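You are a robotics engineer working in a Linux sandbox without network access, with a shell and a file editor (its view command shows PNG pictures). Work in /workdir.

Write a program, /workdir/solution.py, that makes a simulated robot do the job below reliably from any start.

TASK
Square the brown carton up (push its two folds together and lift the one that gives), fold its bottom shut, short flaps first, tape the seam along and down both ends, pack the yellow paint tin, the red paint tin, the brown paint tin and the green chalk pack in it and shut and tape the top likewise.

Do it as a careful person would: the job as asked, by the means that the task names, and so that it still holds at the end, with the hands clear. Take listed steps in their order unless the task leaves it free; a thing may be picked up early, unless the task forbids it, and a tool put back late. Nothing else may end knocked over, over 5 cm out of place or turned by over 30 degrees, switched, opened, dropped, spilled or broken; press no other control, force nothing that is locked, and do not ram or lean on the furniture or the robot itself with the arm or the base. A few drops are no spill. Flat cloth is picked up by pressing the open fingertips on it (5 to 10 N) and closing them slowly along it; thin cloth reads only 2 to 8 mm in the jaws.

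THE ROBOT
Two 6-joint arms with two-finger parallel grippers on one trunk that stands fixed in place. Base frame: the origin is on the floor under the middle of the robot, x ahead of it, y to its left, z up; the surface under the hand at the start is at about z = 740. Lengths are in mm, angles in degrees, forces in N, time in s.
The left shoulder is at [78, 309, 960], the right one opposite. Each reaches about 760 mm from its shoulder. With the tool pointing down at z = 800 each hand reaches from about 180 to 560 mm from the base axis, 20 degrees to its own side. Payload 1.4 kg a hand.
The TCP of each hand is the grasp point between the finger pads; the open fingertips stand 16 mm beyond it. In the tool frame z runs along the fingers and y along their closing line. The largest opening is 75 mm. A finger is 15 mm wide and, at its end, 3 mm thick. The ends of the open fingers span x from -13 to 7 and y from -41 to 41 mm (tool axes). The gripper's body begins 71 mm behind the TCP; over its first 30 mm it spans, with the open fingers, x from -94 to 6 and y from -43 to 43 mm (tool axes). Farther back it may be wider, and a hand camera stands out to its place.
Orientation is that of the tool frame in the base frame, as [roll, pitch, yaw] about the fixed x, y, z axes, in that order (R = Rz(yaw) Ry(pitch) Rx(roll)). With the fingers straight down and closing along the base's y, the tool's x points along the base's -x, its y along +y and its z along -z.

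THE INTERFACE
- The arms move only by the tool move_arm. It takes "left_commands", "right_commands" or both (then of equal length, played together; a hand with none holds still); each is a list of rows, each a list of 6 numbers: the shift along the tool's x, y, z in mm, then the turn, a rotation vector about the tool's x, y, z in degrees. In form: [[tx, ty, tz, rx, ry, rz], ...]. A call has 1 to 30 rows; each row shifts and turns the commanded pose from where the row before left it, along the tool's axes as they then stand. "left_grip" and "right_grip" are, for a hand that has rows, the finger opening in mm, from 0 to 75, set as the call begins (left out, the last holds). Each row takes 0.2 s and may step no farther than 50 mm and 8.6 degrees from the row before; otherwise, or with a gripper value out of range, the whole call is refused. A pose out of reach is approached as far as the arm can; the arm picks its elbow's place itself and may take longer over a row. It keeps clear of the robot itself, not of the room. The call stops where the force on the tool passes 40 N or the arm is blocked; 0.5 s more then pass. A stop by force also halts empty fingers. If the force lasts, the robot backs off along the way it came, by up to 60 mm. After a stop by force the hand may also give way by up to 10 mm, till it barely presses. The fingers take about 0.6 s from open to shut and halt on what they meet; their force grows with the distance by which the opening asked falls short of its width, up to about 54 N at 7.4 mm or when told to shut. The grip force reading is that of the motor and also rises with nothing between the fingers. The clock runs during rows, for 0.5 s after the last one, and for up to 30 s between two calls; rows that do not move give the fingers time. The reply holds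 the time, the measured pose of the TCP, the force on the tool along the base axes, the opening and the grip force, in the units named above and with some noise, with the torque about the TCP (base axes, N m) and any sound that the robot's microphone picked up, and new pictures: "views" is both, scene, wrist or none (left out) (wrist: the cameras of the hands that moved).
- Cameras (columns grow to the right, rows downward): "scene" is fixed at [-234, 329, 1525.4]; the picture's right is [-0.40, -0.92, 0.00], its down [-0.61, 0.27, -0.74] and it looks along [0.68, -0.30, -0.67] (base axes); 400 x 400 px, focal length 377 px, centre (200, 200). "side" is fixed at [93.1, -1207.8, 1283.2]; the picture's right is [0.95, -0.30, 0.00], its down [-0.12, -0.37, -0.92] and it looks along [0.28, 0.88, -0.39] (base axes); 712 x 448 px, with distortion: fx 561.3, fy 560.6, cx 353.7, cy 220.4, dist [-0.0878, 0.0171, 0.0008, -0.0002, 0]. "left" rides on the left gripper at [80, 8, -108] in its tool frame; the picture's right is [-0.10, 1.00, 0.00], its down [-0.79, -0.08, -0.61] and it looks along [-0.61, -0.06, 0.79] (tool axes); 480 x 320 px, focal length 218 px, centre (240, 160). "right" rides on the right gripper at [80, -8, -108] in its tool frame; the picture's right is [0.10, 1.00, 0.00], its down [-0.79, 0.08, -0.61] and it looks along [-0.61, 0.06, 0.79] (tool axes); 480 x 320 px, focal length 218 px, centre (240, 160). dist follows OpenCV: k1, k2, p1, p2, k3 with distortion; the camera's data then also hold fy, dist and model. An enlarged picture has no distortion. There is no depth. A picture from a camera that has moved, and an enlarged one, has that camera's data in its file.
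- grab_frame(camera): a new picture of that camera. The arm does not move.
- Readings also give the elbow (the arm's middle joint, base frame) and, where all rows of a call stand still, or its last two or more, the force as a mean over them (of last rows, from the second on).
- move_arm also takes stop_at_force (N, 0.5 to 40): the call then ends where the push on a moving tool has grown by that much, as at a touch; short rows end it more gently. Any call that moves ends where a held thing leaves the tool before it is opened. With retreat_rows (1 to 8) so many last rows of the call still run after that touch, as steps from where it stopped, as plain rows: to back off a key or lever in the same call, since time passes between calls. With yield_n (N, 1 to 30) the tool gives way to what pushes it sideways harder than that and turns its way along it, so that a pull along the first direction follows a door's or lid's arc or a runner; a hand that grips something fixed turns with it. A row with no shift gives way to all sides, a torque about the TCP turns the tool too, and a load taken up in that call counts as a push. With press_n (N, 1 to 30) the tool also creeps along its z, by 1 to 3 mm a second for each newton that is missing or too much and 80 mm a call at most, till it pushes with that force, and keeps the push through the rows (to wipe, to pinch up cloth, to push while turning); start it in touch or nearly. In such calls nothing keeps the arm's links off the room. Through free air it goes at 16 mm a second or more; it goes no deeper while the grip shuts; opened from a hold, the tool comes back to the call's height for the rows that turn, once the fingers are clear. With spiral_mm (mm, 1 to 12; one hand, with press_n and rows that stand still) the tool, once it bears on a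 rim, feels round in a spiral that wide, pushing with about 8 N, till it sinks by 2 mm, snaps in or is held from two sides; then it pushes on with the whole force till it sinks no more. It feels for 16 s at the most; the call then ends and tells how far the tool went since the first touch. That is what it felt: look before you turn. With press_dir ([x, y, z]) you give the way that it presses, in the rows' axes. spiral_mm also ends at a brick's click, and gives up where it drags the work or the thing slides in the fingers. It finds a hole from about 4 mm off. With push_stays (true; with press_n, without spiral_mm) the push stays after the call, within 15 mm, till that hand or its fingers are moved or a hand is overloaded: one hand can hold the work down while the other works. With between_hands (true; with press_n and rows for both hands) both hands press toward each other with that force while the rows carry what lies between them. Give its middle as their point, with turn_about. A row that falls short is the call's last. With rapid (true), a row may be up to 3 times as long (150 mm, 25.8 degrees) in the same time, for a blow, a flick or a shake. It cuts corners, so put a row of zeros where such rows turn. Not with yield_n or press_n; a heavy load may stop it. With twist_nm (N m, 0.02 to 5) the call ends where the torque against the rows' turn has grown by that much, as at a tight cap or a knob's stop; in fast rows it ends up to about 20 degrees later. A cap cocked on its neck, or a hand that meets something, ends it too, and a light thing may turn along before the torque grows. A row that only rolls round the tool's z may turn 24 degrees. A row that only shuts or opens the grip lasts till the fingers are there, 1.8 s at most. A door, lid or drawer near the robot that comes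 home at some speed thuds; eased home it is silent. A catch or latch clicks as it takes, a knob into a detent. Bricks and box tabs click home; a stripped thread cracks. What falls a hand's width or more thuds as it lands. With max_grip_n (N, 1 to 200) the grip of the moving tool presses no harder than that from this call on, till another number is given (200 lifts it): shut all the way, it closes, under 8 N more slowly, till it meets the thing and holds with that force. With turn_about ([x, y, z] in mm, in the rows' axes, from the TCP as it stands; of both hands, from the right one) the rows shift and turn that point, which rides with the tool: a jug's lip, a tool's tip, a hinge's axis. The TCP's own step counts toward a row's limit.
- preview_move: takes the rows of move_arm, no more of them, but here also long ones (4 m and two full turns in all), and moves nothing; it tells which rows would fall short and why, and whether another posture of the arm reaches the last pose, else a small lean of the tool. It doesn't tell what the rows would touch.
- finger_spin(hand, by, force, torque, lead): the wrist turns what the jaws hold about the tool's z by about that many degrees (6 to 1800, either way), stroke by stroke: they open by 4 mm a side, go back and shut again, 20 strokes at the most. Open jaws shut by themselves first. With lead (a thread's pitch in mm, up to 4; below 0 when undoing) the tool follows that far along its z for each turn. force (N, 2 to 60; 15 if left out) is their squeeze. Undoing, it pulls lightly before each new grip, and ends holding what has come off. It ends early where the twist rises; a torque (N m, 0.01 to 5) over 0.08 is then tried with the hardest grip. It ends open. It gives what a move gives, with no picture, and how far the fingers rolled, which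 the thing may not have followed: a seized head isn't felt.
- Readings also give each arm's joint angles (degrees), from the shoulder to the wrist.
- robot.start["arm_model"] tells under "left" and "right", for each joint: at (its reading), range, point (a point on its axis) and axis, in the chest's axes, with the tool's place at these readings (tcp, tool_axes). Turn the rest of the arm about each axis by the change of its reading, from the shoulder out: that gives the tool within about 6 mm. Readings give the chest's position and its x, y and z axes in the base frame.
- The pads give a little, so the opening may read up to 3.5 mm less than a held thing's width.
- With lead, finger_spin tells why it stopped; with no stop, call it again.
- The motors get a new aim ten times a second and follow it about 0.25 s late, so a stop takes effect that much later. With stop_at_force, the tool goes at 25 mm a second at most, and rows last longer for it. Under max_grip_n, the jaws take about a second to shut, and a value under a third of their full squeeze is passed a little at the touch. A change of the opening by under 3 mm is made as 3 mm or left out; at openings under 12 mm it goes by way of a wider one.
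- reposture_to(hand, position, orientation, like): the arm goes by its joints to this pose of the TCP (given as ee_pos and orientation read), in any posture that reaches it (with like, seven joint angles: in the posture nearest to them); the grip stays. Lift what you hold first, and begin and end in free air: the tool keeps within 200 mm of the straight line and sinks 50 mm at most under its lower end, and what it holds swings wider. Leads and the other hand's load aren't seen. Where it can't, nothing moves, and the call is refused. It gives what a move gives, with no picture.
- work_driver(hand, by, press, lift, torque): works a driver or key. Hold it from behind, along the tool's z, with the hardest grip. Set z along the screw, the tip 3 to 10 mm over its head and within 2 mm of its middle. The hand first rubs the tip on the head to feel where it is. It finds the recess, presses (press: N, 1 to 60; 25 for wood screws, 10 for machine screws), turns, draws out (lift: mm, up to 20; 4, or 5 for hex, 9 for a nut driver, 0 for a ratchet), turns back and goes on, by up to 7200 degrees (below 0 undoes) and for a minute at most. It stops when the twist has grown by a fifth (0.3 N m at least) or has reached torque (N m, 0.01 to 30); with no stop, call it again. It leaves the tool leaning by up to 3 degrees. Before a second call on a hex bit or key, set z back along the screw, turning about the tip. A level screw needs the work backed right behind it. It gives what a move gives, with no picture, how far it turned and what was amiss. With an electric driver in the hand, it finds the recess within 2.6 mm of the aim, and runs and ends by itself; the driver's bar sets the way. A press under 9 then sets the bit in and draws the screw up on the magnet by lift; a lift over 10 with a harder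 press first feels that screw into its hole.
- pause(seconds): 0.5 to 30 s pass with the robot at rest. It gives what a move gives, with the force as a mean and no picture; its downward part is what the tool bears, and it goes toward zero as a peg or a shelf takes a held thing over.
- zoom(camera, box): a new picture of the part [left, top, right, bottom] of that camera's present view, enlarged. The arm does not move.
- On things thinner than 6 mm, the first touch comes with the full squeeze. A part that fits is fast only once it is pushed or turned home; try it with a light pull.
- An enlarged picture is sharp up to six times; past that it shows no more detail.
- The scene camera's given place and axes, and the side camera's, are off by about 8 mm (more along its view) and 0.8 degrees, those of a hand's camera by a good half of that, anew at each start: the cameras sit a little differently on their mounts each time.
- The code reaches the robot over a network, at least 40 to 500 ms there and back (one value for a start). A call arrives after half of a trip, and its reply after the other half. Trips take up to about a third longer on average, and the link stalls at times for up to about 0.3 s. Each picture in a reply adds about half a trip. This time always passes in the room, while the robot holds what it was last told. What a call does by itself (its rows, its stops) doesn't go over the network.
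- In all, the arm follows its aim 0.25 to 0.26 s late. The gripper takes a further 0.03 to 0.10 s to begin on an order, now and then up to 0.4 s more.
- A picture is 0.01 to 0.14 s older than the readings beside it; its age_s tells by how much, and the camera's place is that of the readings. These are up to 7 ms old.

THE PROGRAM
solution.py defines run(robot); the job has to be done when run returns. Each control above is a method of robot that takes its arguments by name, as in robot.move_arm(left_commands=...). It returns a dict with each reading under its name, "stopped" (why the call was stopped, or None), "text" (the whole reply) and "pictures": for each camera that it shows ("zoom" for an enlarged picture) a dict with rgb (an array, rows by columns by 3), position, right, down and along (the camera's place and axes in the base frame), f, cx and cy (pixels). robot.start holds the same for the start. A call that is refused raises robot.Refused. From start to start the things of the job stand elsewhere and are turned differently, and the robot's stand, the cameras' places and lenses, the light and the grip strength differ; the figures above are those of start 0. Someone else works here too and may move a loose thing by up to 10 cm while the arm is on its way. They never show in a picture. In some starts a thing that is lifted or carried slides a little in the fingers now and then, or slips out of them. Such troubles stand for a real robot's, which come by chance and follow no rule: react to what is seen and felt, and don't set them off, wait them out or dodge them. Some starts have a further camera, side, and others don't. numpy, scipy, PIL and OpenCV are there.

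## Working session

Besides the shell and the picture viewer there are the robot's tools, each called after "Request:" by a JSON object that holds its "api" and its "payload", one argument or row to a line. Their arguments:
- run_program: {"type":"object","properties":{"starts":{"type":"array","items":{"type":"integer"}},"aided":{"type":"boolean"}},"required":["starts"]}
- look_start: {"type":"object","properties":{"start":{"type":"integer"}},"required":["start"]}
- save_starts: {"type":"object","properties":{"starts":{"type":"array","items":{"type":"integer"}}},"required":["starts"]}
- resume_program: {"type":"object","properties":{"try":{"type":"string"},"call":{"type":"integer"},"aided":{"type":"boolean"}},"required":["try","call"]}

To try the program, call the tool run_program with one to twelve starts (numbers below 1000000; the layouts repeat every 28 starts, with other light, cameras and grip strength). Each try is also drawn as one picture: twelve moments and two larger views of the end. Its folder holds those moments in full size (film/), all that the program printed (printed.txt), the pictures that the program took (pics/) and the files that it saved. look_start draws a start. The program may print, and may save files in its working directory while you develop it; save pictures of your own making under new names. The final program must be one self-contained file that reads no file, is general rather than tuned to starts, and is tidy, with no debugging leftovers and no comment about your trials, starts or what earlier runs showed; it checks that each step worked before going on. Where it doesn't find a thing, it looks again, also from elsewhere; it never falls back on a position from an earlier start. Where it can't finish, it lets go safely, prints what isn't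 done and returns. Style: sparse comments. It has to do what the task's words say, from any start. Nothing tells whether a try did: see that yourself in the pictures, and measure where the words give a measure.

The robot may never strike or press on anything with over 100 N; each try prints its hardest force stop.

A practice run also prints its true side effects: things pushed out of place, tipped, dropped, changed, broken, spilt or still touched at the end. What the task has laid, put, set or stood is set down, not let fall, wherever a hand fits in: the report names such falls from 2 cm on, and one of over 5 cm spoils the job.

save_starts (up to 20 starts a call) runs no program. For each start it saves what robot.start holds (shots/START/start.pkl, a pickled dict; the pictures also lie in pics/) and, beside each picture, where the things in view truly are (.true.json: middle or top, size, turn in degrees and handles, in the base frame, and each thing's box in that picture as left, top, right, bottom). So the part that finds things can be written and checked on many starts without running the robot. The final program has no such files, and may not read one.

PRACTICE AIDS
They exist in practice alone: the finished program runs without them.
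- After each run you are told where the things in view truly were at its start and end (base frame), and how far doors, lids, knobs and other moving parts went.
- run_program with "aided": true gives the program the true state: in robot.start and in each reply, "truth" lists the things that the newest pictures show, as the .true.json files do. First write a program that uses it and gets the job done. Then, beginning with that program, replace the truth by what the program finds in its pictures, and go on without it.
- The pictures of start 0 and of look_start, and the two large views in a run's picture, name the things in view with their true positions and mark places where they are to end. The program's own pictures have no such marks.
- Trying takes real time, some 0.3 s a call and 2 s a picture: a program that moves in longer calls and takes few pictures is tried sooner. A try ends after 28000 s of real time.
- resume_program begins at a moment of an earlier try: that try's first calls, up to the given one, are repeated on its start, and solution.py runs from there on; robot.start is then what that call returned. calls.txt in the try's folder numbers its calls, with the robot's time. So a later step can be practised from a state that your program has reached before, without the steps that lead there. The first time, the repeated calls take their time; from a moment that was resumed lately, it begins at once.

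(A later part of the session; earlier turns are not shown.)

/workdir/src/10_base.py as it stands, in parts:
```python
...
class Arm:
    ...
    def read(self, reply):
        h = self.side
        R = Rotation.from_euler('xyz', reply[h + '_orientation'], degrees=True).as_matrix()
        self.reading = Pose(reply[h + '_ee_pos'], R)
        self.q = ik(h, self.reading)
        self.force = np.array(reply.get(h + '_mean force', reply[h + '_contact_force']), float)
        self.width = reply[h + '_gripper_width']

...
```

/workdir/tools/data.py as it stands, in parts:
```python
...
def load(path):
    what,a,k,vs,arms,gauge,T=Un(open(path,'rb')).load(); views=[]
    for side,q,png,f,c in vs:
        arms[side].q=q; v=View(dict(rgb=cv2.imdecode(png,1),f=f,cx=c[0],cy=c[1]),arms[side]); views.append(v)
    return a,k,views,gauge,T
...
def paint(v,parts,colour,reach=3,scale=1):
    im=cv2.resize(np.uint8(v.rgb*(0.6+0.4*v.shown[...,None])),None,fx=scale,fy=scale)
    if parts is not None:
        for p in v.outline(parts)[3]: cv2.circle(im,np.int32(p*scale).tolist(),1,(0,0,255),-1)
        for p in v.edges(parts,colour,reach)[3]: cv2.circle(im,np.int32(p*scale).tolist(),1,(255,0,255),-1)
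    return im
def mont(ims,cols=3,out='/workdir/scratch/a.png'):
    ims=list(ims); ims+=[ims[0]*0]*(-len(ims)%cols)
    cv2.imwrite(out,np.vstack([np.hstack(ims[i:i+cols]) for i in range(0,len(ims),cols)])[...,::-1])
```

```bash
cd /workdir; for s in 0 1 2 4 8; do echo "-- $s"; sed -n '/== 6 /,/== 7 /p' runs/108_start$s/log.txt | cut -c1-150; done; awk '$1>=993 && $1<=1018' runs/108_start1/trace.txt | cut -c1-150
```

```text
-- 0
650 == 6 turn the carton over t1138 real 765 cpu 29
650 station turning_room [400 120 -90] 7.80 -346.10
650 drag [ 399.2 -152.6  -31.5] [360. -80. -48.] (-90 73.50) ((55 135) (45 225)) [18.7 14.6]
667 look [365 -78 -46.2 r0 s88 U90,90,90,90 L3,1,0,-2] 0.90 | true [362.2 -77.7 861. ] y-47.4 t90 s88
667 station turning_room [400 120 -90] 7.79 -216.27
667 drag [364.5 -77.6 -46.2] [400. 120. -90.] (0 103.50) ((55 195) (45 120)) [ 8.2 10.2]
683 look [395 120 -90.8 r0 s90 U90,90,90,90 L2,4,-0,-1] 0.63 | true [396.7 121.7 861. ] y-88.4 t90 s88
689 look [395 122 -91.8 r0 s89 U90,90,90,90 L0,3,-0,-0] 0.61 | true [396.7 121.7 861. ] y-88.4 t90 s88
689 station turning_room [400 120 -90] 7.86 5.61
689 station turning_room [400 120 -90] 7.86 5.61
690 TRAVEL AGAIN left [-1.3 -1.8  0.5  4.6  0.3 -3.5]
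706 look [394 116 -95.7 r90 s88 U90,90,90,90 L0,-0,-4,1] 0.64 | true [395.7 116.7 813.5] y-92.4 t180 s88
712 look [395 116 -95.3 r90 s88 U90,90,90,90 L1,-1,-4,2] 0.64 | true [395.7 116.7 813.5] y-92.4 t180 s88
712 station turning_room [430 -30 -96] 7.09 0.63
729 look [424 -31 -95.8 r180 s88 U90,90,90,90 L0,-1,-2,2] 0.81 | true [422.2 -31.6 792. ] y-94.4 t90 s88
729 == 7 pack the yellow paint tin t1331 real 873 cpu 40
-- 1
927 == 6 turn the carton over t1661 real 1084 cpu 26
927 station turning_room [445 -30 -90] 10.00 -580.90
927 drag [477.1 -63.3 -16.1] [437.1 -30.  -48. ] (-90 73.50) ((45 120) (55 210)) [15.9 19.2]
943 look [448 -35 -42.0 r0 s86 U90,90,90,90 L0,1,2,-1] 0.94 | true [444.1 -34.1 861. ] y-41.5 t90 s88
943 station turning_room [445 -30 -90] 10.00 -386.38
943 drag [447.7 -34.7 -42. ] [407.7 -30.  -48. ] (-90 73.50) ((45 135) (45 240)) [17.6 14.4]
959 look [411 -31 -45.6 r0 s86 U90,90,90,90 L1,1,1,-1] 0.97 | true [406.6 -29.8 861. ] y-45.5 t90 s88
959 station turning_room [445 -30 -90] 10.00 -286.10
959 drag [410.7 -30.8 -45.6] [445. -30. -90.] (0 103.50) ((55 210) (45 120)) [12.5  8.5]
977 look [441 -33 -84.8 r0 s87 U90,90,90,90 L0,1,1,1] 1.01 | true [439.1 -32.1 861. ] y-84.5 t90 s88
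977 station turning_room [445 -30 -90] 10.00 -7.65
977 drag [441.5 -32.7 -84.8] [445. -30. -90.] (0 103.50) ((55 210) (55 195)) [17.4 18. ]
993 look [443 -31 -87.9 r0 s87 U90,90,90,90 L0,1,1,1] 0.99 | true [441.1 -31.1 861. ] y-87.5 t90 s88
993 station turning_room [445 -30 -90] 10.00 5.70
1009 look [366 -36 -87.0 r90 s87 U90,90,90,90 L-1,-1,1,1] 0.94 | true [363.6 -34.9 813.5] y-86.5 t180 s88
1009 station turning_room [445 -30 -90] 10.00 -12.83
1013   LIMIT left [-11.4  24.   35.  168.  -99.   64.   16. ]
1014   LIMIT left [-11.3  24.   35.  168.  -99.   64.   16. ]
1014   LIMIT right [ -0.9   2.   30.  167.  -89.   34.    7. ]
1015   LIMIT left [ -7.7  25.   31.  168.  -96.   65.   16. ]
1025 look [335 -41 -87.9 r180 s87 U90,90,90,90 L1,2,2,6] 0.88 | true [333.  -40.7 792. ] y-88.5 t90 s87 lt=5
1025 == 7 pack the yellow paint tin t1887 real 1197 cpu 31
-- 2
550 == 6 turn the carton over t1050 real 706 cpu 19
550 station turning_room [445   0 -90] 10.00 -508.13
550 drag [460.3 -59.1 -26.1] [420.3 -30.  -48. ] (-90 73.50) ((45 135) (55 210)) [16.6 16.1]
567 look [427 -28 -47.4 r0 s87 U90,90,90,90 L-1,0,1,-0] 0.98 | true [423.8 -28.9 861. ] y-46.5 t90 s87
567 station turning_room [445   0 -90] 10.00 -313.12
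567 drag [426.9 -27.9 -47.4] [445.   0. -90.] (0 103.50) ((55 210) (45 120)) [14.  9.]
582 look [438 1 -87.1 r0 s87 U90,90,90,90 L0,0,1,1] 1.00 | true [435.6   0.7 861. ] y-86.5 t90 s87
582 station turning_room [445   0 -90] 10.00 4.22
582 drag [437.9   0.9 -87.1] [445.   0. -90.] (0 103.50) ((55 210) (55 195)) [16.9 17. ]
598 look [444 -1 -89.9 r0 s87 U90,90,90,90 L-0,-0,1,1] 0.99 | true [441.6  -1.3 861. ] y-89.5 t90 s87
598 station turning_room [445   0 -90] 10.00 9.81
598 station turning_room [445   0 -90] 10.00 9.81
615 look [438 0 -91.0 r90 s87 U90,90,90,90 L-0,1,-1,1] 0.98 | true [436.6  -0.3 813.5] y-90.5 t180 s87
615 station turning_room [445   0 -90] 10.00 7.56
631 look [442 1 -89.8 r180 s88 U90,90,90,90 L2,2,1,2] 0.99 | true [440.6   0.7 792. ] y-89.5 t90 s87
631 == 7 pack the yellow paint tin t1240 real 811 cpu 23
-- 4
873 == 6 turn the carton over t1474 real 1023 cpu 25
873 station turning_room [445   0 -90] 10.00 -521.16
873 drag [468.3 -65.  -27. ] [428.3 -30.  -48. ] (-90 73.50) ((45 135) (55 210)) [16.7 17.9]
890 look [434 -30 -47.8 r0 s86 U90,90,90,90 L1,2,2,-0] 0.96 | true [428.4 -29.1 861. ] y-47.6 t90 s88
890 station turning_room [445   0 -90] 10.00 -325.98
890 drag [433.6 -30.3 -47.8] [445.   0. -90.] (0 103.50) ((55 210) (45 120)) [14.   8.9]
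905 look [443 -1 -88.8 r0 s87 U90,90,90,90 L1,1,2,1] 0.98 | true [439.2  -0.5 861. ] y-88.6 t90 s88
905 station turning_room [445   0 -90] 10.00 9.70
905 station turning_room [445   0 -90] 10.00 9.70
921 look [445 -3 -90.6 r90 s88 U90,90,90,90 L-0,2,-1,1] 0.99 | true [441.2  -2.  813.5] y-90.6 t180 s88
921 station turning_room [430   0 -90] 9.56 10
937 look [426 -1 -92.1 r180 s88 U90,90,90,90 L2,1,1,1] 0.97 | true [421.7  -1.1 792. ] y-91.6 t90 s88
937 == 7 pack the yellow paint tin t1620 real 1095 cpu 27
-- 8
619 == 6 turn the carton over t1198 real 763 cpu 20
619 station turning_room [445   0 -90] 8.66 -521.64
619 drag [462.  -58.9 -24.7] [422. -30. -48.] (-90 73.50) ((45 135) (55 210)) [16.6 17. ]
636 look [427 -29 -44.7 r0 s86 U90,90,90,90 L1,2,2,-1] 0.92 | true [423.  -28.5 861. ] y-44.9 t90 s87
636 station turning_room [445   0 -90] 8.63 -334.38
636 drag [426.7 -29.5 -44.7] [445.   0. -90.] (0 103.50) ((55 210) (45 120)) [10.4  7.3]
653 look [439 2 -89.5 r0 s87 U90,90,90,90 L0,2,2,1] 0.91 | true [437.   2. 861.] y-89.9 t90 s87
653 station turning_room [445   0 -90] 8.66 6.99
653 station turning_room [445   0 -90] 8.66 6.99
670 look [442 0 -91.4 r90 s87 U90,90,90,90 L-0,2,-1,2] 0.99 | true [442.    0.  813.5] y-90.9 t180 s87
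670 station turning_room [445   0 -90] 9.10 7.52
686 look [440 2 -91.5 r180 s88 U90,90,90,90 L2,2,1,1] 0.92 | true [439.    1.5 792. ] y-91.9 t90 s87
686 == 7 pack the yellow paint tin t1364 real 849 cpu 25
993 r tip [ 305.9 -402.6 1024.9] err [ 3.1 -2.6  0.6] rot [-0.8 -0.7 -0.8] F [0. 0. 0.] [ 5.4 -1.4  3.4] w 75.1
994 l tip [403.5  95.5 847.9] err [-5.6 -2.2  1.1] rot [-0.2  0.3  0.1] F [0. 0. 0.] [0.5 0.8 0.5] w 0.0
995 r tip [ 423.3 -165.5  845.4] err [ 4.7 -2.9 -1.4] rot [-0.6 -0.3 -0.4] F [0. 0. 0.] [ 0.9 -1.5  3.4] w 0.0
996 l tip [410.1  99.6 847.5] err [0.9 1.9 0.7] rot [ 0.  -0.   0.3] F [0. 0. 0.] [-4.  -1.5  0.4] w 0.0
996 r tip [ 417.9 -163.   844.8] err [-0.7 -0.4 -2. ] rot [-0.1  0.5 -0. ] F [0. 0. 0.] [ 2.2 -0.4 -1.4] w 0.0
997 l tip [410.4  76.8 845.7] err [ 0.4  0.1 -1.1] rot [-0.1  0.2 -0. ] F [0. 0. 0.] [-1.8  2.2  2.4] w 0.0
997 r tip [ 417.4 -142.1  845. ] err [-0.4 -0.5 -1.8] rot [0.  0.  0.3] F [0. 0. 0.] [ 2.4 -1.7 -0.6] w 0.0
998 l tip [406.8  67.7 848.8] err [-3.3 -5.   1.9] rot [-0.8 -0.  -1.9] F [  0.4 -10.    0. ] [-3.  12.   4.5] w 0.0
998 r tip [ 411.5 -134.3  845.5] err [-6.2  3.3 -1.3] rot [0.5 0.2 2. ] F [-0.4 10.   0. ] [-1.  -9.2  1.1] w 0.0
999 l tip [426.4  68.9 851.6] err [-3.9 -6.4  8.9] rot [-2.   0.6  0.1] F [  0. -10.   0.] [4.1 8.5 1.5] w 0.0
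999 r tip [ 434.5 -134.5  845.2] err [4.2 0.7 2.5] rot [ 0.4 -0.3 -0.1] F [-0. 10.  0.] [-2.5 -6.3  1.7] w 0.0
1000 l tip [426.1  76.9 847. ] err [-4.2 -1.4  4.4] rot [-1.1  0.5  0.2] F [0. 0. 0.] [ 1.8 -1.3 -0.4] w 0.0
1000 r tip [ 435.7 -143.9  842.5] err [ 5.4 -5.6 -0.2] rot [-0.2 -0.1 -0.9] F [0. 0. 0.] [-5.5  2.8  1.4] w 0.0
1001 l tip [428.9  98.7 846.4] err [-1.3 -1.6  3.7] rot [-0.9 -0.   0.4] F [0. 0. 0.] [-6.8 -1.6  0.8] w 0.0
1001 r tip [ 437.7 -166.8  844.3] err [ 7.4 -6.5  1.6] rot [-0.3 -0.7 -0.9] F [0. 0. 0.] [-6.3  2.2 -0.2] w 0.0
1002 l tip [ 300.1  399.9 1023.8] err [-2.7 -0.1 -0.4] rot [-0.3  0.1  0.6] F [0. 0. 0.] [3.4 0.6 1.6] w 75.1
1003 r tip [ 305.2 -405.6 1023.1] err [ 2.4 -5.6 -1.2] rot [-0.9 -0.7 -0.9] F [0. 0. 0.] [3.1 0.3 2.3] w 75.1
1004 l tip [ 303.5   62.2 1025.4] err [-3.9 -1.7  0.6] rot [-0.3  0.6 -0.1] F [0. 0. 0.] [-4.1  4.2 -4.5] w 75.1
1006 l tip [ 297.2  400.3 1023.8] err [-5.6  0.3 -0.5] rot [-0.4  0.2  0.7] F [0. 0. 0.] [ 0.4 -1.8 -1.6] w 75.1
1007 r tip [ 310.6 -125.2 1026.1] err [ 3.8 -2.1  0.2] rot [-0.4 -1.1 -0. ] F [0. 0. 0.] [-0.1 -0.6  1. ] w 75.1
1009 r tip [ 304.5 -404.6 1023.7] err [ 1.8 -4.6 -0.5] rot [-0.6 -0.5 -0.7] F [0. 0. 0.] [ 2.2  0.5 -0.9] w 75.1
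1010 l tip [298.   99.1 788.4] err [-7.2 -1.7 -1.6] rot [ 0.3  1.2 -0.1] F [0. 0. 0.] [3.2 2.1 0.6] w 0.0
1011 r tip [ 346.2 -172.1  829.2] err [ 2.9 -4.7 -3.6] rot [-0.5  0.1 -0.3] F [0. 0. 0.] [ 1.  -2.7  4.8] w 0.0
1012 l tip [307.9 101.6 790.6] err [2.6 0.7 0.6] rot [-0.1 -0.   0.4] F [0. 0. 0.] [ 0.2 -1.6  5.2] w 0.0
1012 r tip [ 342.6 -166.5  833. ] err [-0.8  1.   0.3] rot [-0.2 -0.2  0.2] F [0. 0. 0.] [-0.2 -0.6 -0.1] w 0.0
1013 l tip [311.9  80.  793.5] err [-18.9   8.2 -39.2] rot [ 4.4 10.4 -0.3] F [0. 0. 0.] [-1.3  3.2 -2.4] w 0.0
1013 r tip [ 340.4 -145.8  830. ] err [-1.9  0.7 -2.7] rot [0.1 1.3 0.1] F [0. 0. 0.] [ 0.4 -1.5  1.8] w 0.0
1014 l tip [306.9  65.5 799.1] err [-24.1  -2.3 -33.7] rot [ 3.  10.3 -3.1] F [  0.5 -10.    0. ] [-0.4  7.9  0.8] w 0.0
1014 r tip [ 329.6 -135.6  830.7] err [-12.4   6.9  -2.1] rot [1.1 2.3 3.1] F [-0.5 10.   0. ] [ 0.6 -6.8  0.9] w 0.0
1015 l tip [464.8  60.5 853.1] err [  0.4 -14.8  29.7] rot [-5.3 -0.3  0.7] F [  0. -10.   0.] [-0.7  6.3  3.8] w 0.0
1015 r tip [ 469.6 -125.8  832.8] err [5.3 9.4 9.4] rot [ 2.1 -0.5 -0.3] F [-0. 10.  0.] [-1.  -5.3  1. ] w 0.0
1016 l tip [461.2  76.4 828.3] err [-3.1 -1.9  5. ] rot [-1.4  0.1  0.4] F [0. 0. 0.] [ 0.  -1.1  1.6] w 0.0
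1016 r tip [ 471.1 -143.6  825. ] err [ 6.8 -5.4  1.6] rot [ 0.1 -0.2 -0.8] F [0. 0. 0.] [ 5.7  0.  -0.6] w 0.0
1017 l tip [461.9  99.5 826.2] err [-2.4 -0.7  2.9] rot [-0.6  0.1  0.5] F [0. 0. 0.] [3.3 0.2 0.4] w 0.0
1017 r tip [ 471.4 -168.6  825.4] err [ 7.1 -8.4  2.1] rot [-0.4 -1.  -0.6] F [0. 0. 0.] [-7.8  1.7  0.9] w 0.0
1018 l tip [ 298.5  402.1 1025.1] err [-4.2  2.1  0.9] rot [-0.   0.1  0.4] F [0. 0. 0.] [ 4.  -0.5  3. ] w 75.1
```

```bash
cd /workdir; awk '$1>=602 && $1<=606' runs/108_start2/trace.txt | cut -c1-150; echo;  awk '$1>=619 && $1<=622' runs/108_start2/trace.txt | cut -c1-150; echo; awk '$1>=909 && $1<=912' runs/108_start4/trace.txt | cut -c1-150; echo; awk '$1>=657 && $1<=661' runs/108_start8/trace.txt | cut -c1-150; ls runs/108_start1/film; sed -n 995,1003p runs/108_start1/calls.txt | cut -c1-200
cat > scratch/t1.py <<'E'
exec(open('/workdir/tools/data.py').read())
ims=[]
for n in (993,1009,1025):
    a,k,views,g,T=load(f'/workdir/runs/108_start1/v_{n:04d}_look.pkl'); ims+=[paint(v,a[0].parts,'card') for v in views[:2]]
mont(ims[::2]+ims[1::2],3)
E
python3 scratch/t1.py
```

```text
602 r tip [ 414.4 -130.1  847. ] err [-0.6  0.8  0.2] rot [0.1 0.1 0.1] F [0. 0. 0.] [ 1.   0.2 -1.8] w 0.0
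603 l tip [412.3 107.7 845.7] err [-2.3 -1.  -1.2] rot [ 0.1  0.5 -0.4] F [0. 0. 0.] [-1.8  1.4  1.5] w 0.0
603 r tip [ 415.6 -108.1  849.1] err [0.6 1.7 2.3] rot [ 0.  -0.6  0.2] F [0. 0. 0.] [-2.3 -2.4  3. ] w 0.0
604 l tip [411.  101.5 847.1] err [-3.7 -3.1  0.2] rot [-0.5  0.3 -1.1] F [  0. -10.   0.] [-1.3 11.8  0.1] w 0.0
604 r tip [ 413.4 -102.8  850.2] err [-1.6  3.   3.4] rot [ 0.5 -0.8  1.1] F [-0. 10.  0.] [  0.3 -10.9  -2.5] w 0.0
605 l tip [430.7 104.6 846.9] err [ 0.4 -0.6  4.3] rot [-0.1 -0.4 -0.3] F [  0. -10.   0.] [3.3 9.3 1.5] w 0.0
605 r tip [ 431.2 -100.7  845. ] err [0.9 4.5 2.3] rot [ 1.4 -0.   0.1] F [-0. 10.  0.] [-2.  -7.8  1.8] w 0.0
606 l tip [428.2 110.4 841.2] err [-2.1  2.2 -1.4] rot [ 0.2  0.8 -0.1] F [0. 0. 0.] [1.6 0.  0.8] w 0.0
606 r tip [ 430.8 -106.4  841.6] err [ 0.5  1.8 -1. ] rot [ 0.9  0.2 -0.1] F [0. 0. 0.] [-1.7  0.6  0.9] w 0.0

619 l tip [409.8 110.4 835.1] err [-1.3  0.6  1.6] rot [-0.2  0.1  0.1] F [0. 0. 0.] [-1.4  1.6  2.3] w 0.0
619 r tip [ 407.9 -107.5  835.1] err [0.7 1.2 1.6] rot [ 0.3 -0.2  0.4] F [0. 0. 0.] [-1.2 -1.3  4.5] w 0.0
620 l tip [408.1 103.7 835.5] err [-2.9 -2.1  2. ] rot [-0.5  0.  -0.9] F [ -0.2 -10.    0. ] [-0.7  9.8  2.5] w 0.0
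620 r tip [ 405.3 -101.   835.9] err [-2.   3.7  2.4] rot [ 0.7 -0.3  1.4] F [ 0.2 10.   0. ] [ -1.3 -11.   -0.4] w 0.0
621 l tip [464.2 104.3 825. ] err [-0.1 -0.9  1.7] rot [ 0.1 -0.4 -0.7] F [  0. -10.   0.] [-8.5  6.5  1.3] w 0.0
621 r tip [ 464.2 -100.   822.9] err [-0.1  5.3 -0.4] rot [ 0.4 -0.2  0.5] F [-0. 10.  0.] [-9.8 -7.   1.7] w 0.0
622 l tip [464.  111.7 821.8] err [-0.4  3.5 -1.5] rot [0.4 0.5 0. ] F [0. 0. 0.] [-6.5 -0.8  1.4] w 0.0
622 r tip [ 466.6 -106.3  820.8] err [ 2.3  1.9 -2.5] rot [ 0.1 -0.1  0. ] F [0. 0. 0.] [ 7.4 -0.6 -0.6] w 0.0

909 l tip [412.7 106.9 848.1] err [ 0.8 -1.   1.3] rot [-0.3 -0.2  0. ] F [0. 0. 0.] [-2.6  2.8  1.9] w 0.0
909 r tip [ 418.1 -108.   849.2] err [1.7 2.6 2.3] rot [ 0.2 -0.5  0.5] F [0. 0. 0.] [-2.1 -1.   2.9] w 0.0
910 l tip [412.9 102.  849.1] err [ 0.9 -1.9  2.2] rot [-0.7 -0.4 -0.7] F [  0.2 -10.    0. ] [-3.2 13.5  4.7] w 0.0
910 r tip [ 416.6 -103.6  850.1] err [0.3 3.  3.2] rot [ 0.6 -0.7  1. ] F [-0.2 10.   0. ] [  0.  -11.5  -1.1] w 0.0
911 l tip [431.3 102.6 842.3] err [ 1.  -2.6 -0.3] rot [-0.3 -0.7 -0.6] F [  0. -10.   0.] [3.8 6.3 0.4] w 0.0
911 r tip [ 428.1 -103.7  842.3] err [-2.2  1.5 -0.4] rot [ 0.6  0.  -0.1] F [-0. 10.  0.] [ 2.  -7.6  1.8] w 0.0
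912 l tip [429.9 109.7 839.9] err [-0.4  1.4 -2.8] rot [ 0.1  0.9 -0.2] F [0. 0. 0.] [ 4.   0.6 -0.3] w 0.0
912 r tip [ 429.1 -111.1  840.1] err [-1.2 -2.9 -2.5] rot [ 0.2  0.4 -0.7] F [0. 0. 0.] [-3.1  0.7  1.7] w 0.0

657 l tip [408.7 131.4 846.5] err [-0.5 -0.6 -0.4] rot [0.  0.1 0.1] F [0. 0. 0.] [ 1.8  2.  -3.1] w 0.0
658 l tip [408.1 108.6 846.9] err [-1.2 -2.4  0.1] rot [ 0.2 -0.1 -0.3] F [0. 0. 0.] [-2.8  0.9  2.8] w 0.0
658 r tip [ 412.1 -107.1  848.3] err [1.  0.4 1.5] rot [ 0.  -0.2  0.4] F [0. 0. 0.] [-0.5 -1.5  2.5] w 0.0
659 l tip [405.6 102.  849.2] err [-3.8 -5.   2.4] rot [-0.4 -0.4 -1.3] F [  0.1 -10.    0. ] [ 0.  11.1 -0.7] w 0.0
659 r tip [ 409.6 -100.4  850.4] err [-1.4  3.1  3.6] rot [ 0.8 -0.8  1.6] F [-0.1 10.   0. ] [ -0.3 -12.1   1.3] w 0.0
660 l tip [429.5 102.8 843.2] err [-0.8 -2.5  0.6] rot [ 0.  -1.1 -0.6] F [  0. -10.   0.] [-1.9  6.2  2.4] w 0.0
660 r tip [426.9 -99.9 849.3] err [-3.4  5.4  6.6] rot [ 1.3 -0.3  0.6] F [-0. 10.  0.] [-7.6 -6.1  2.8] w 0.0
661 l tip [428.6 111.  841. ] err [-1.7  2.8 -1.7] rot [ 0.4  0.2 -0. ] F [0. 0. 0.] [-6.1 -2.3  1.1] w 0.0
661 r tip [ 427.9 -110.   842.4] err [-2.4 -1.8 -0.2] rot [0.7 0.3 0. ] F [0. 0. 0.] [-0.8  0.9 -1.1] w 0.0
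00_0s.png
01_59s.png
02_144s.png
03_228s.png
04_437s.png
05_675s.png
06_927s.png
07_1149s.png
08_1576s.png
09_1941s.png
10_2514s.png
11_2733s.png
995 1814.7 s move_arm
996 1815.6 s move_arm
997 1817.1 s move_arm
998 1818.6 s move_arm
999 1825.2 s move_arm
1000 1826.6 s move_arm
1001 1827.9 s move_arm
1002 1830.7 s move_arm
1003 1833.2 s move_arm
```

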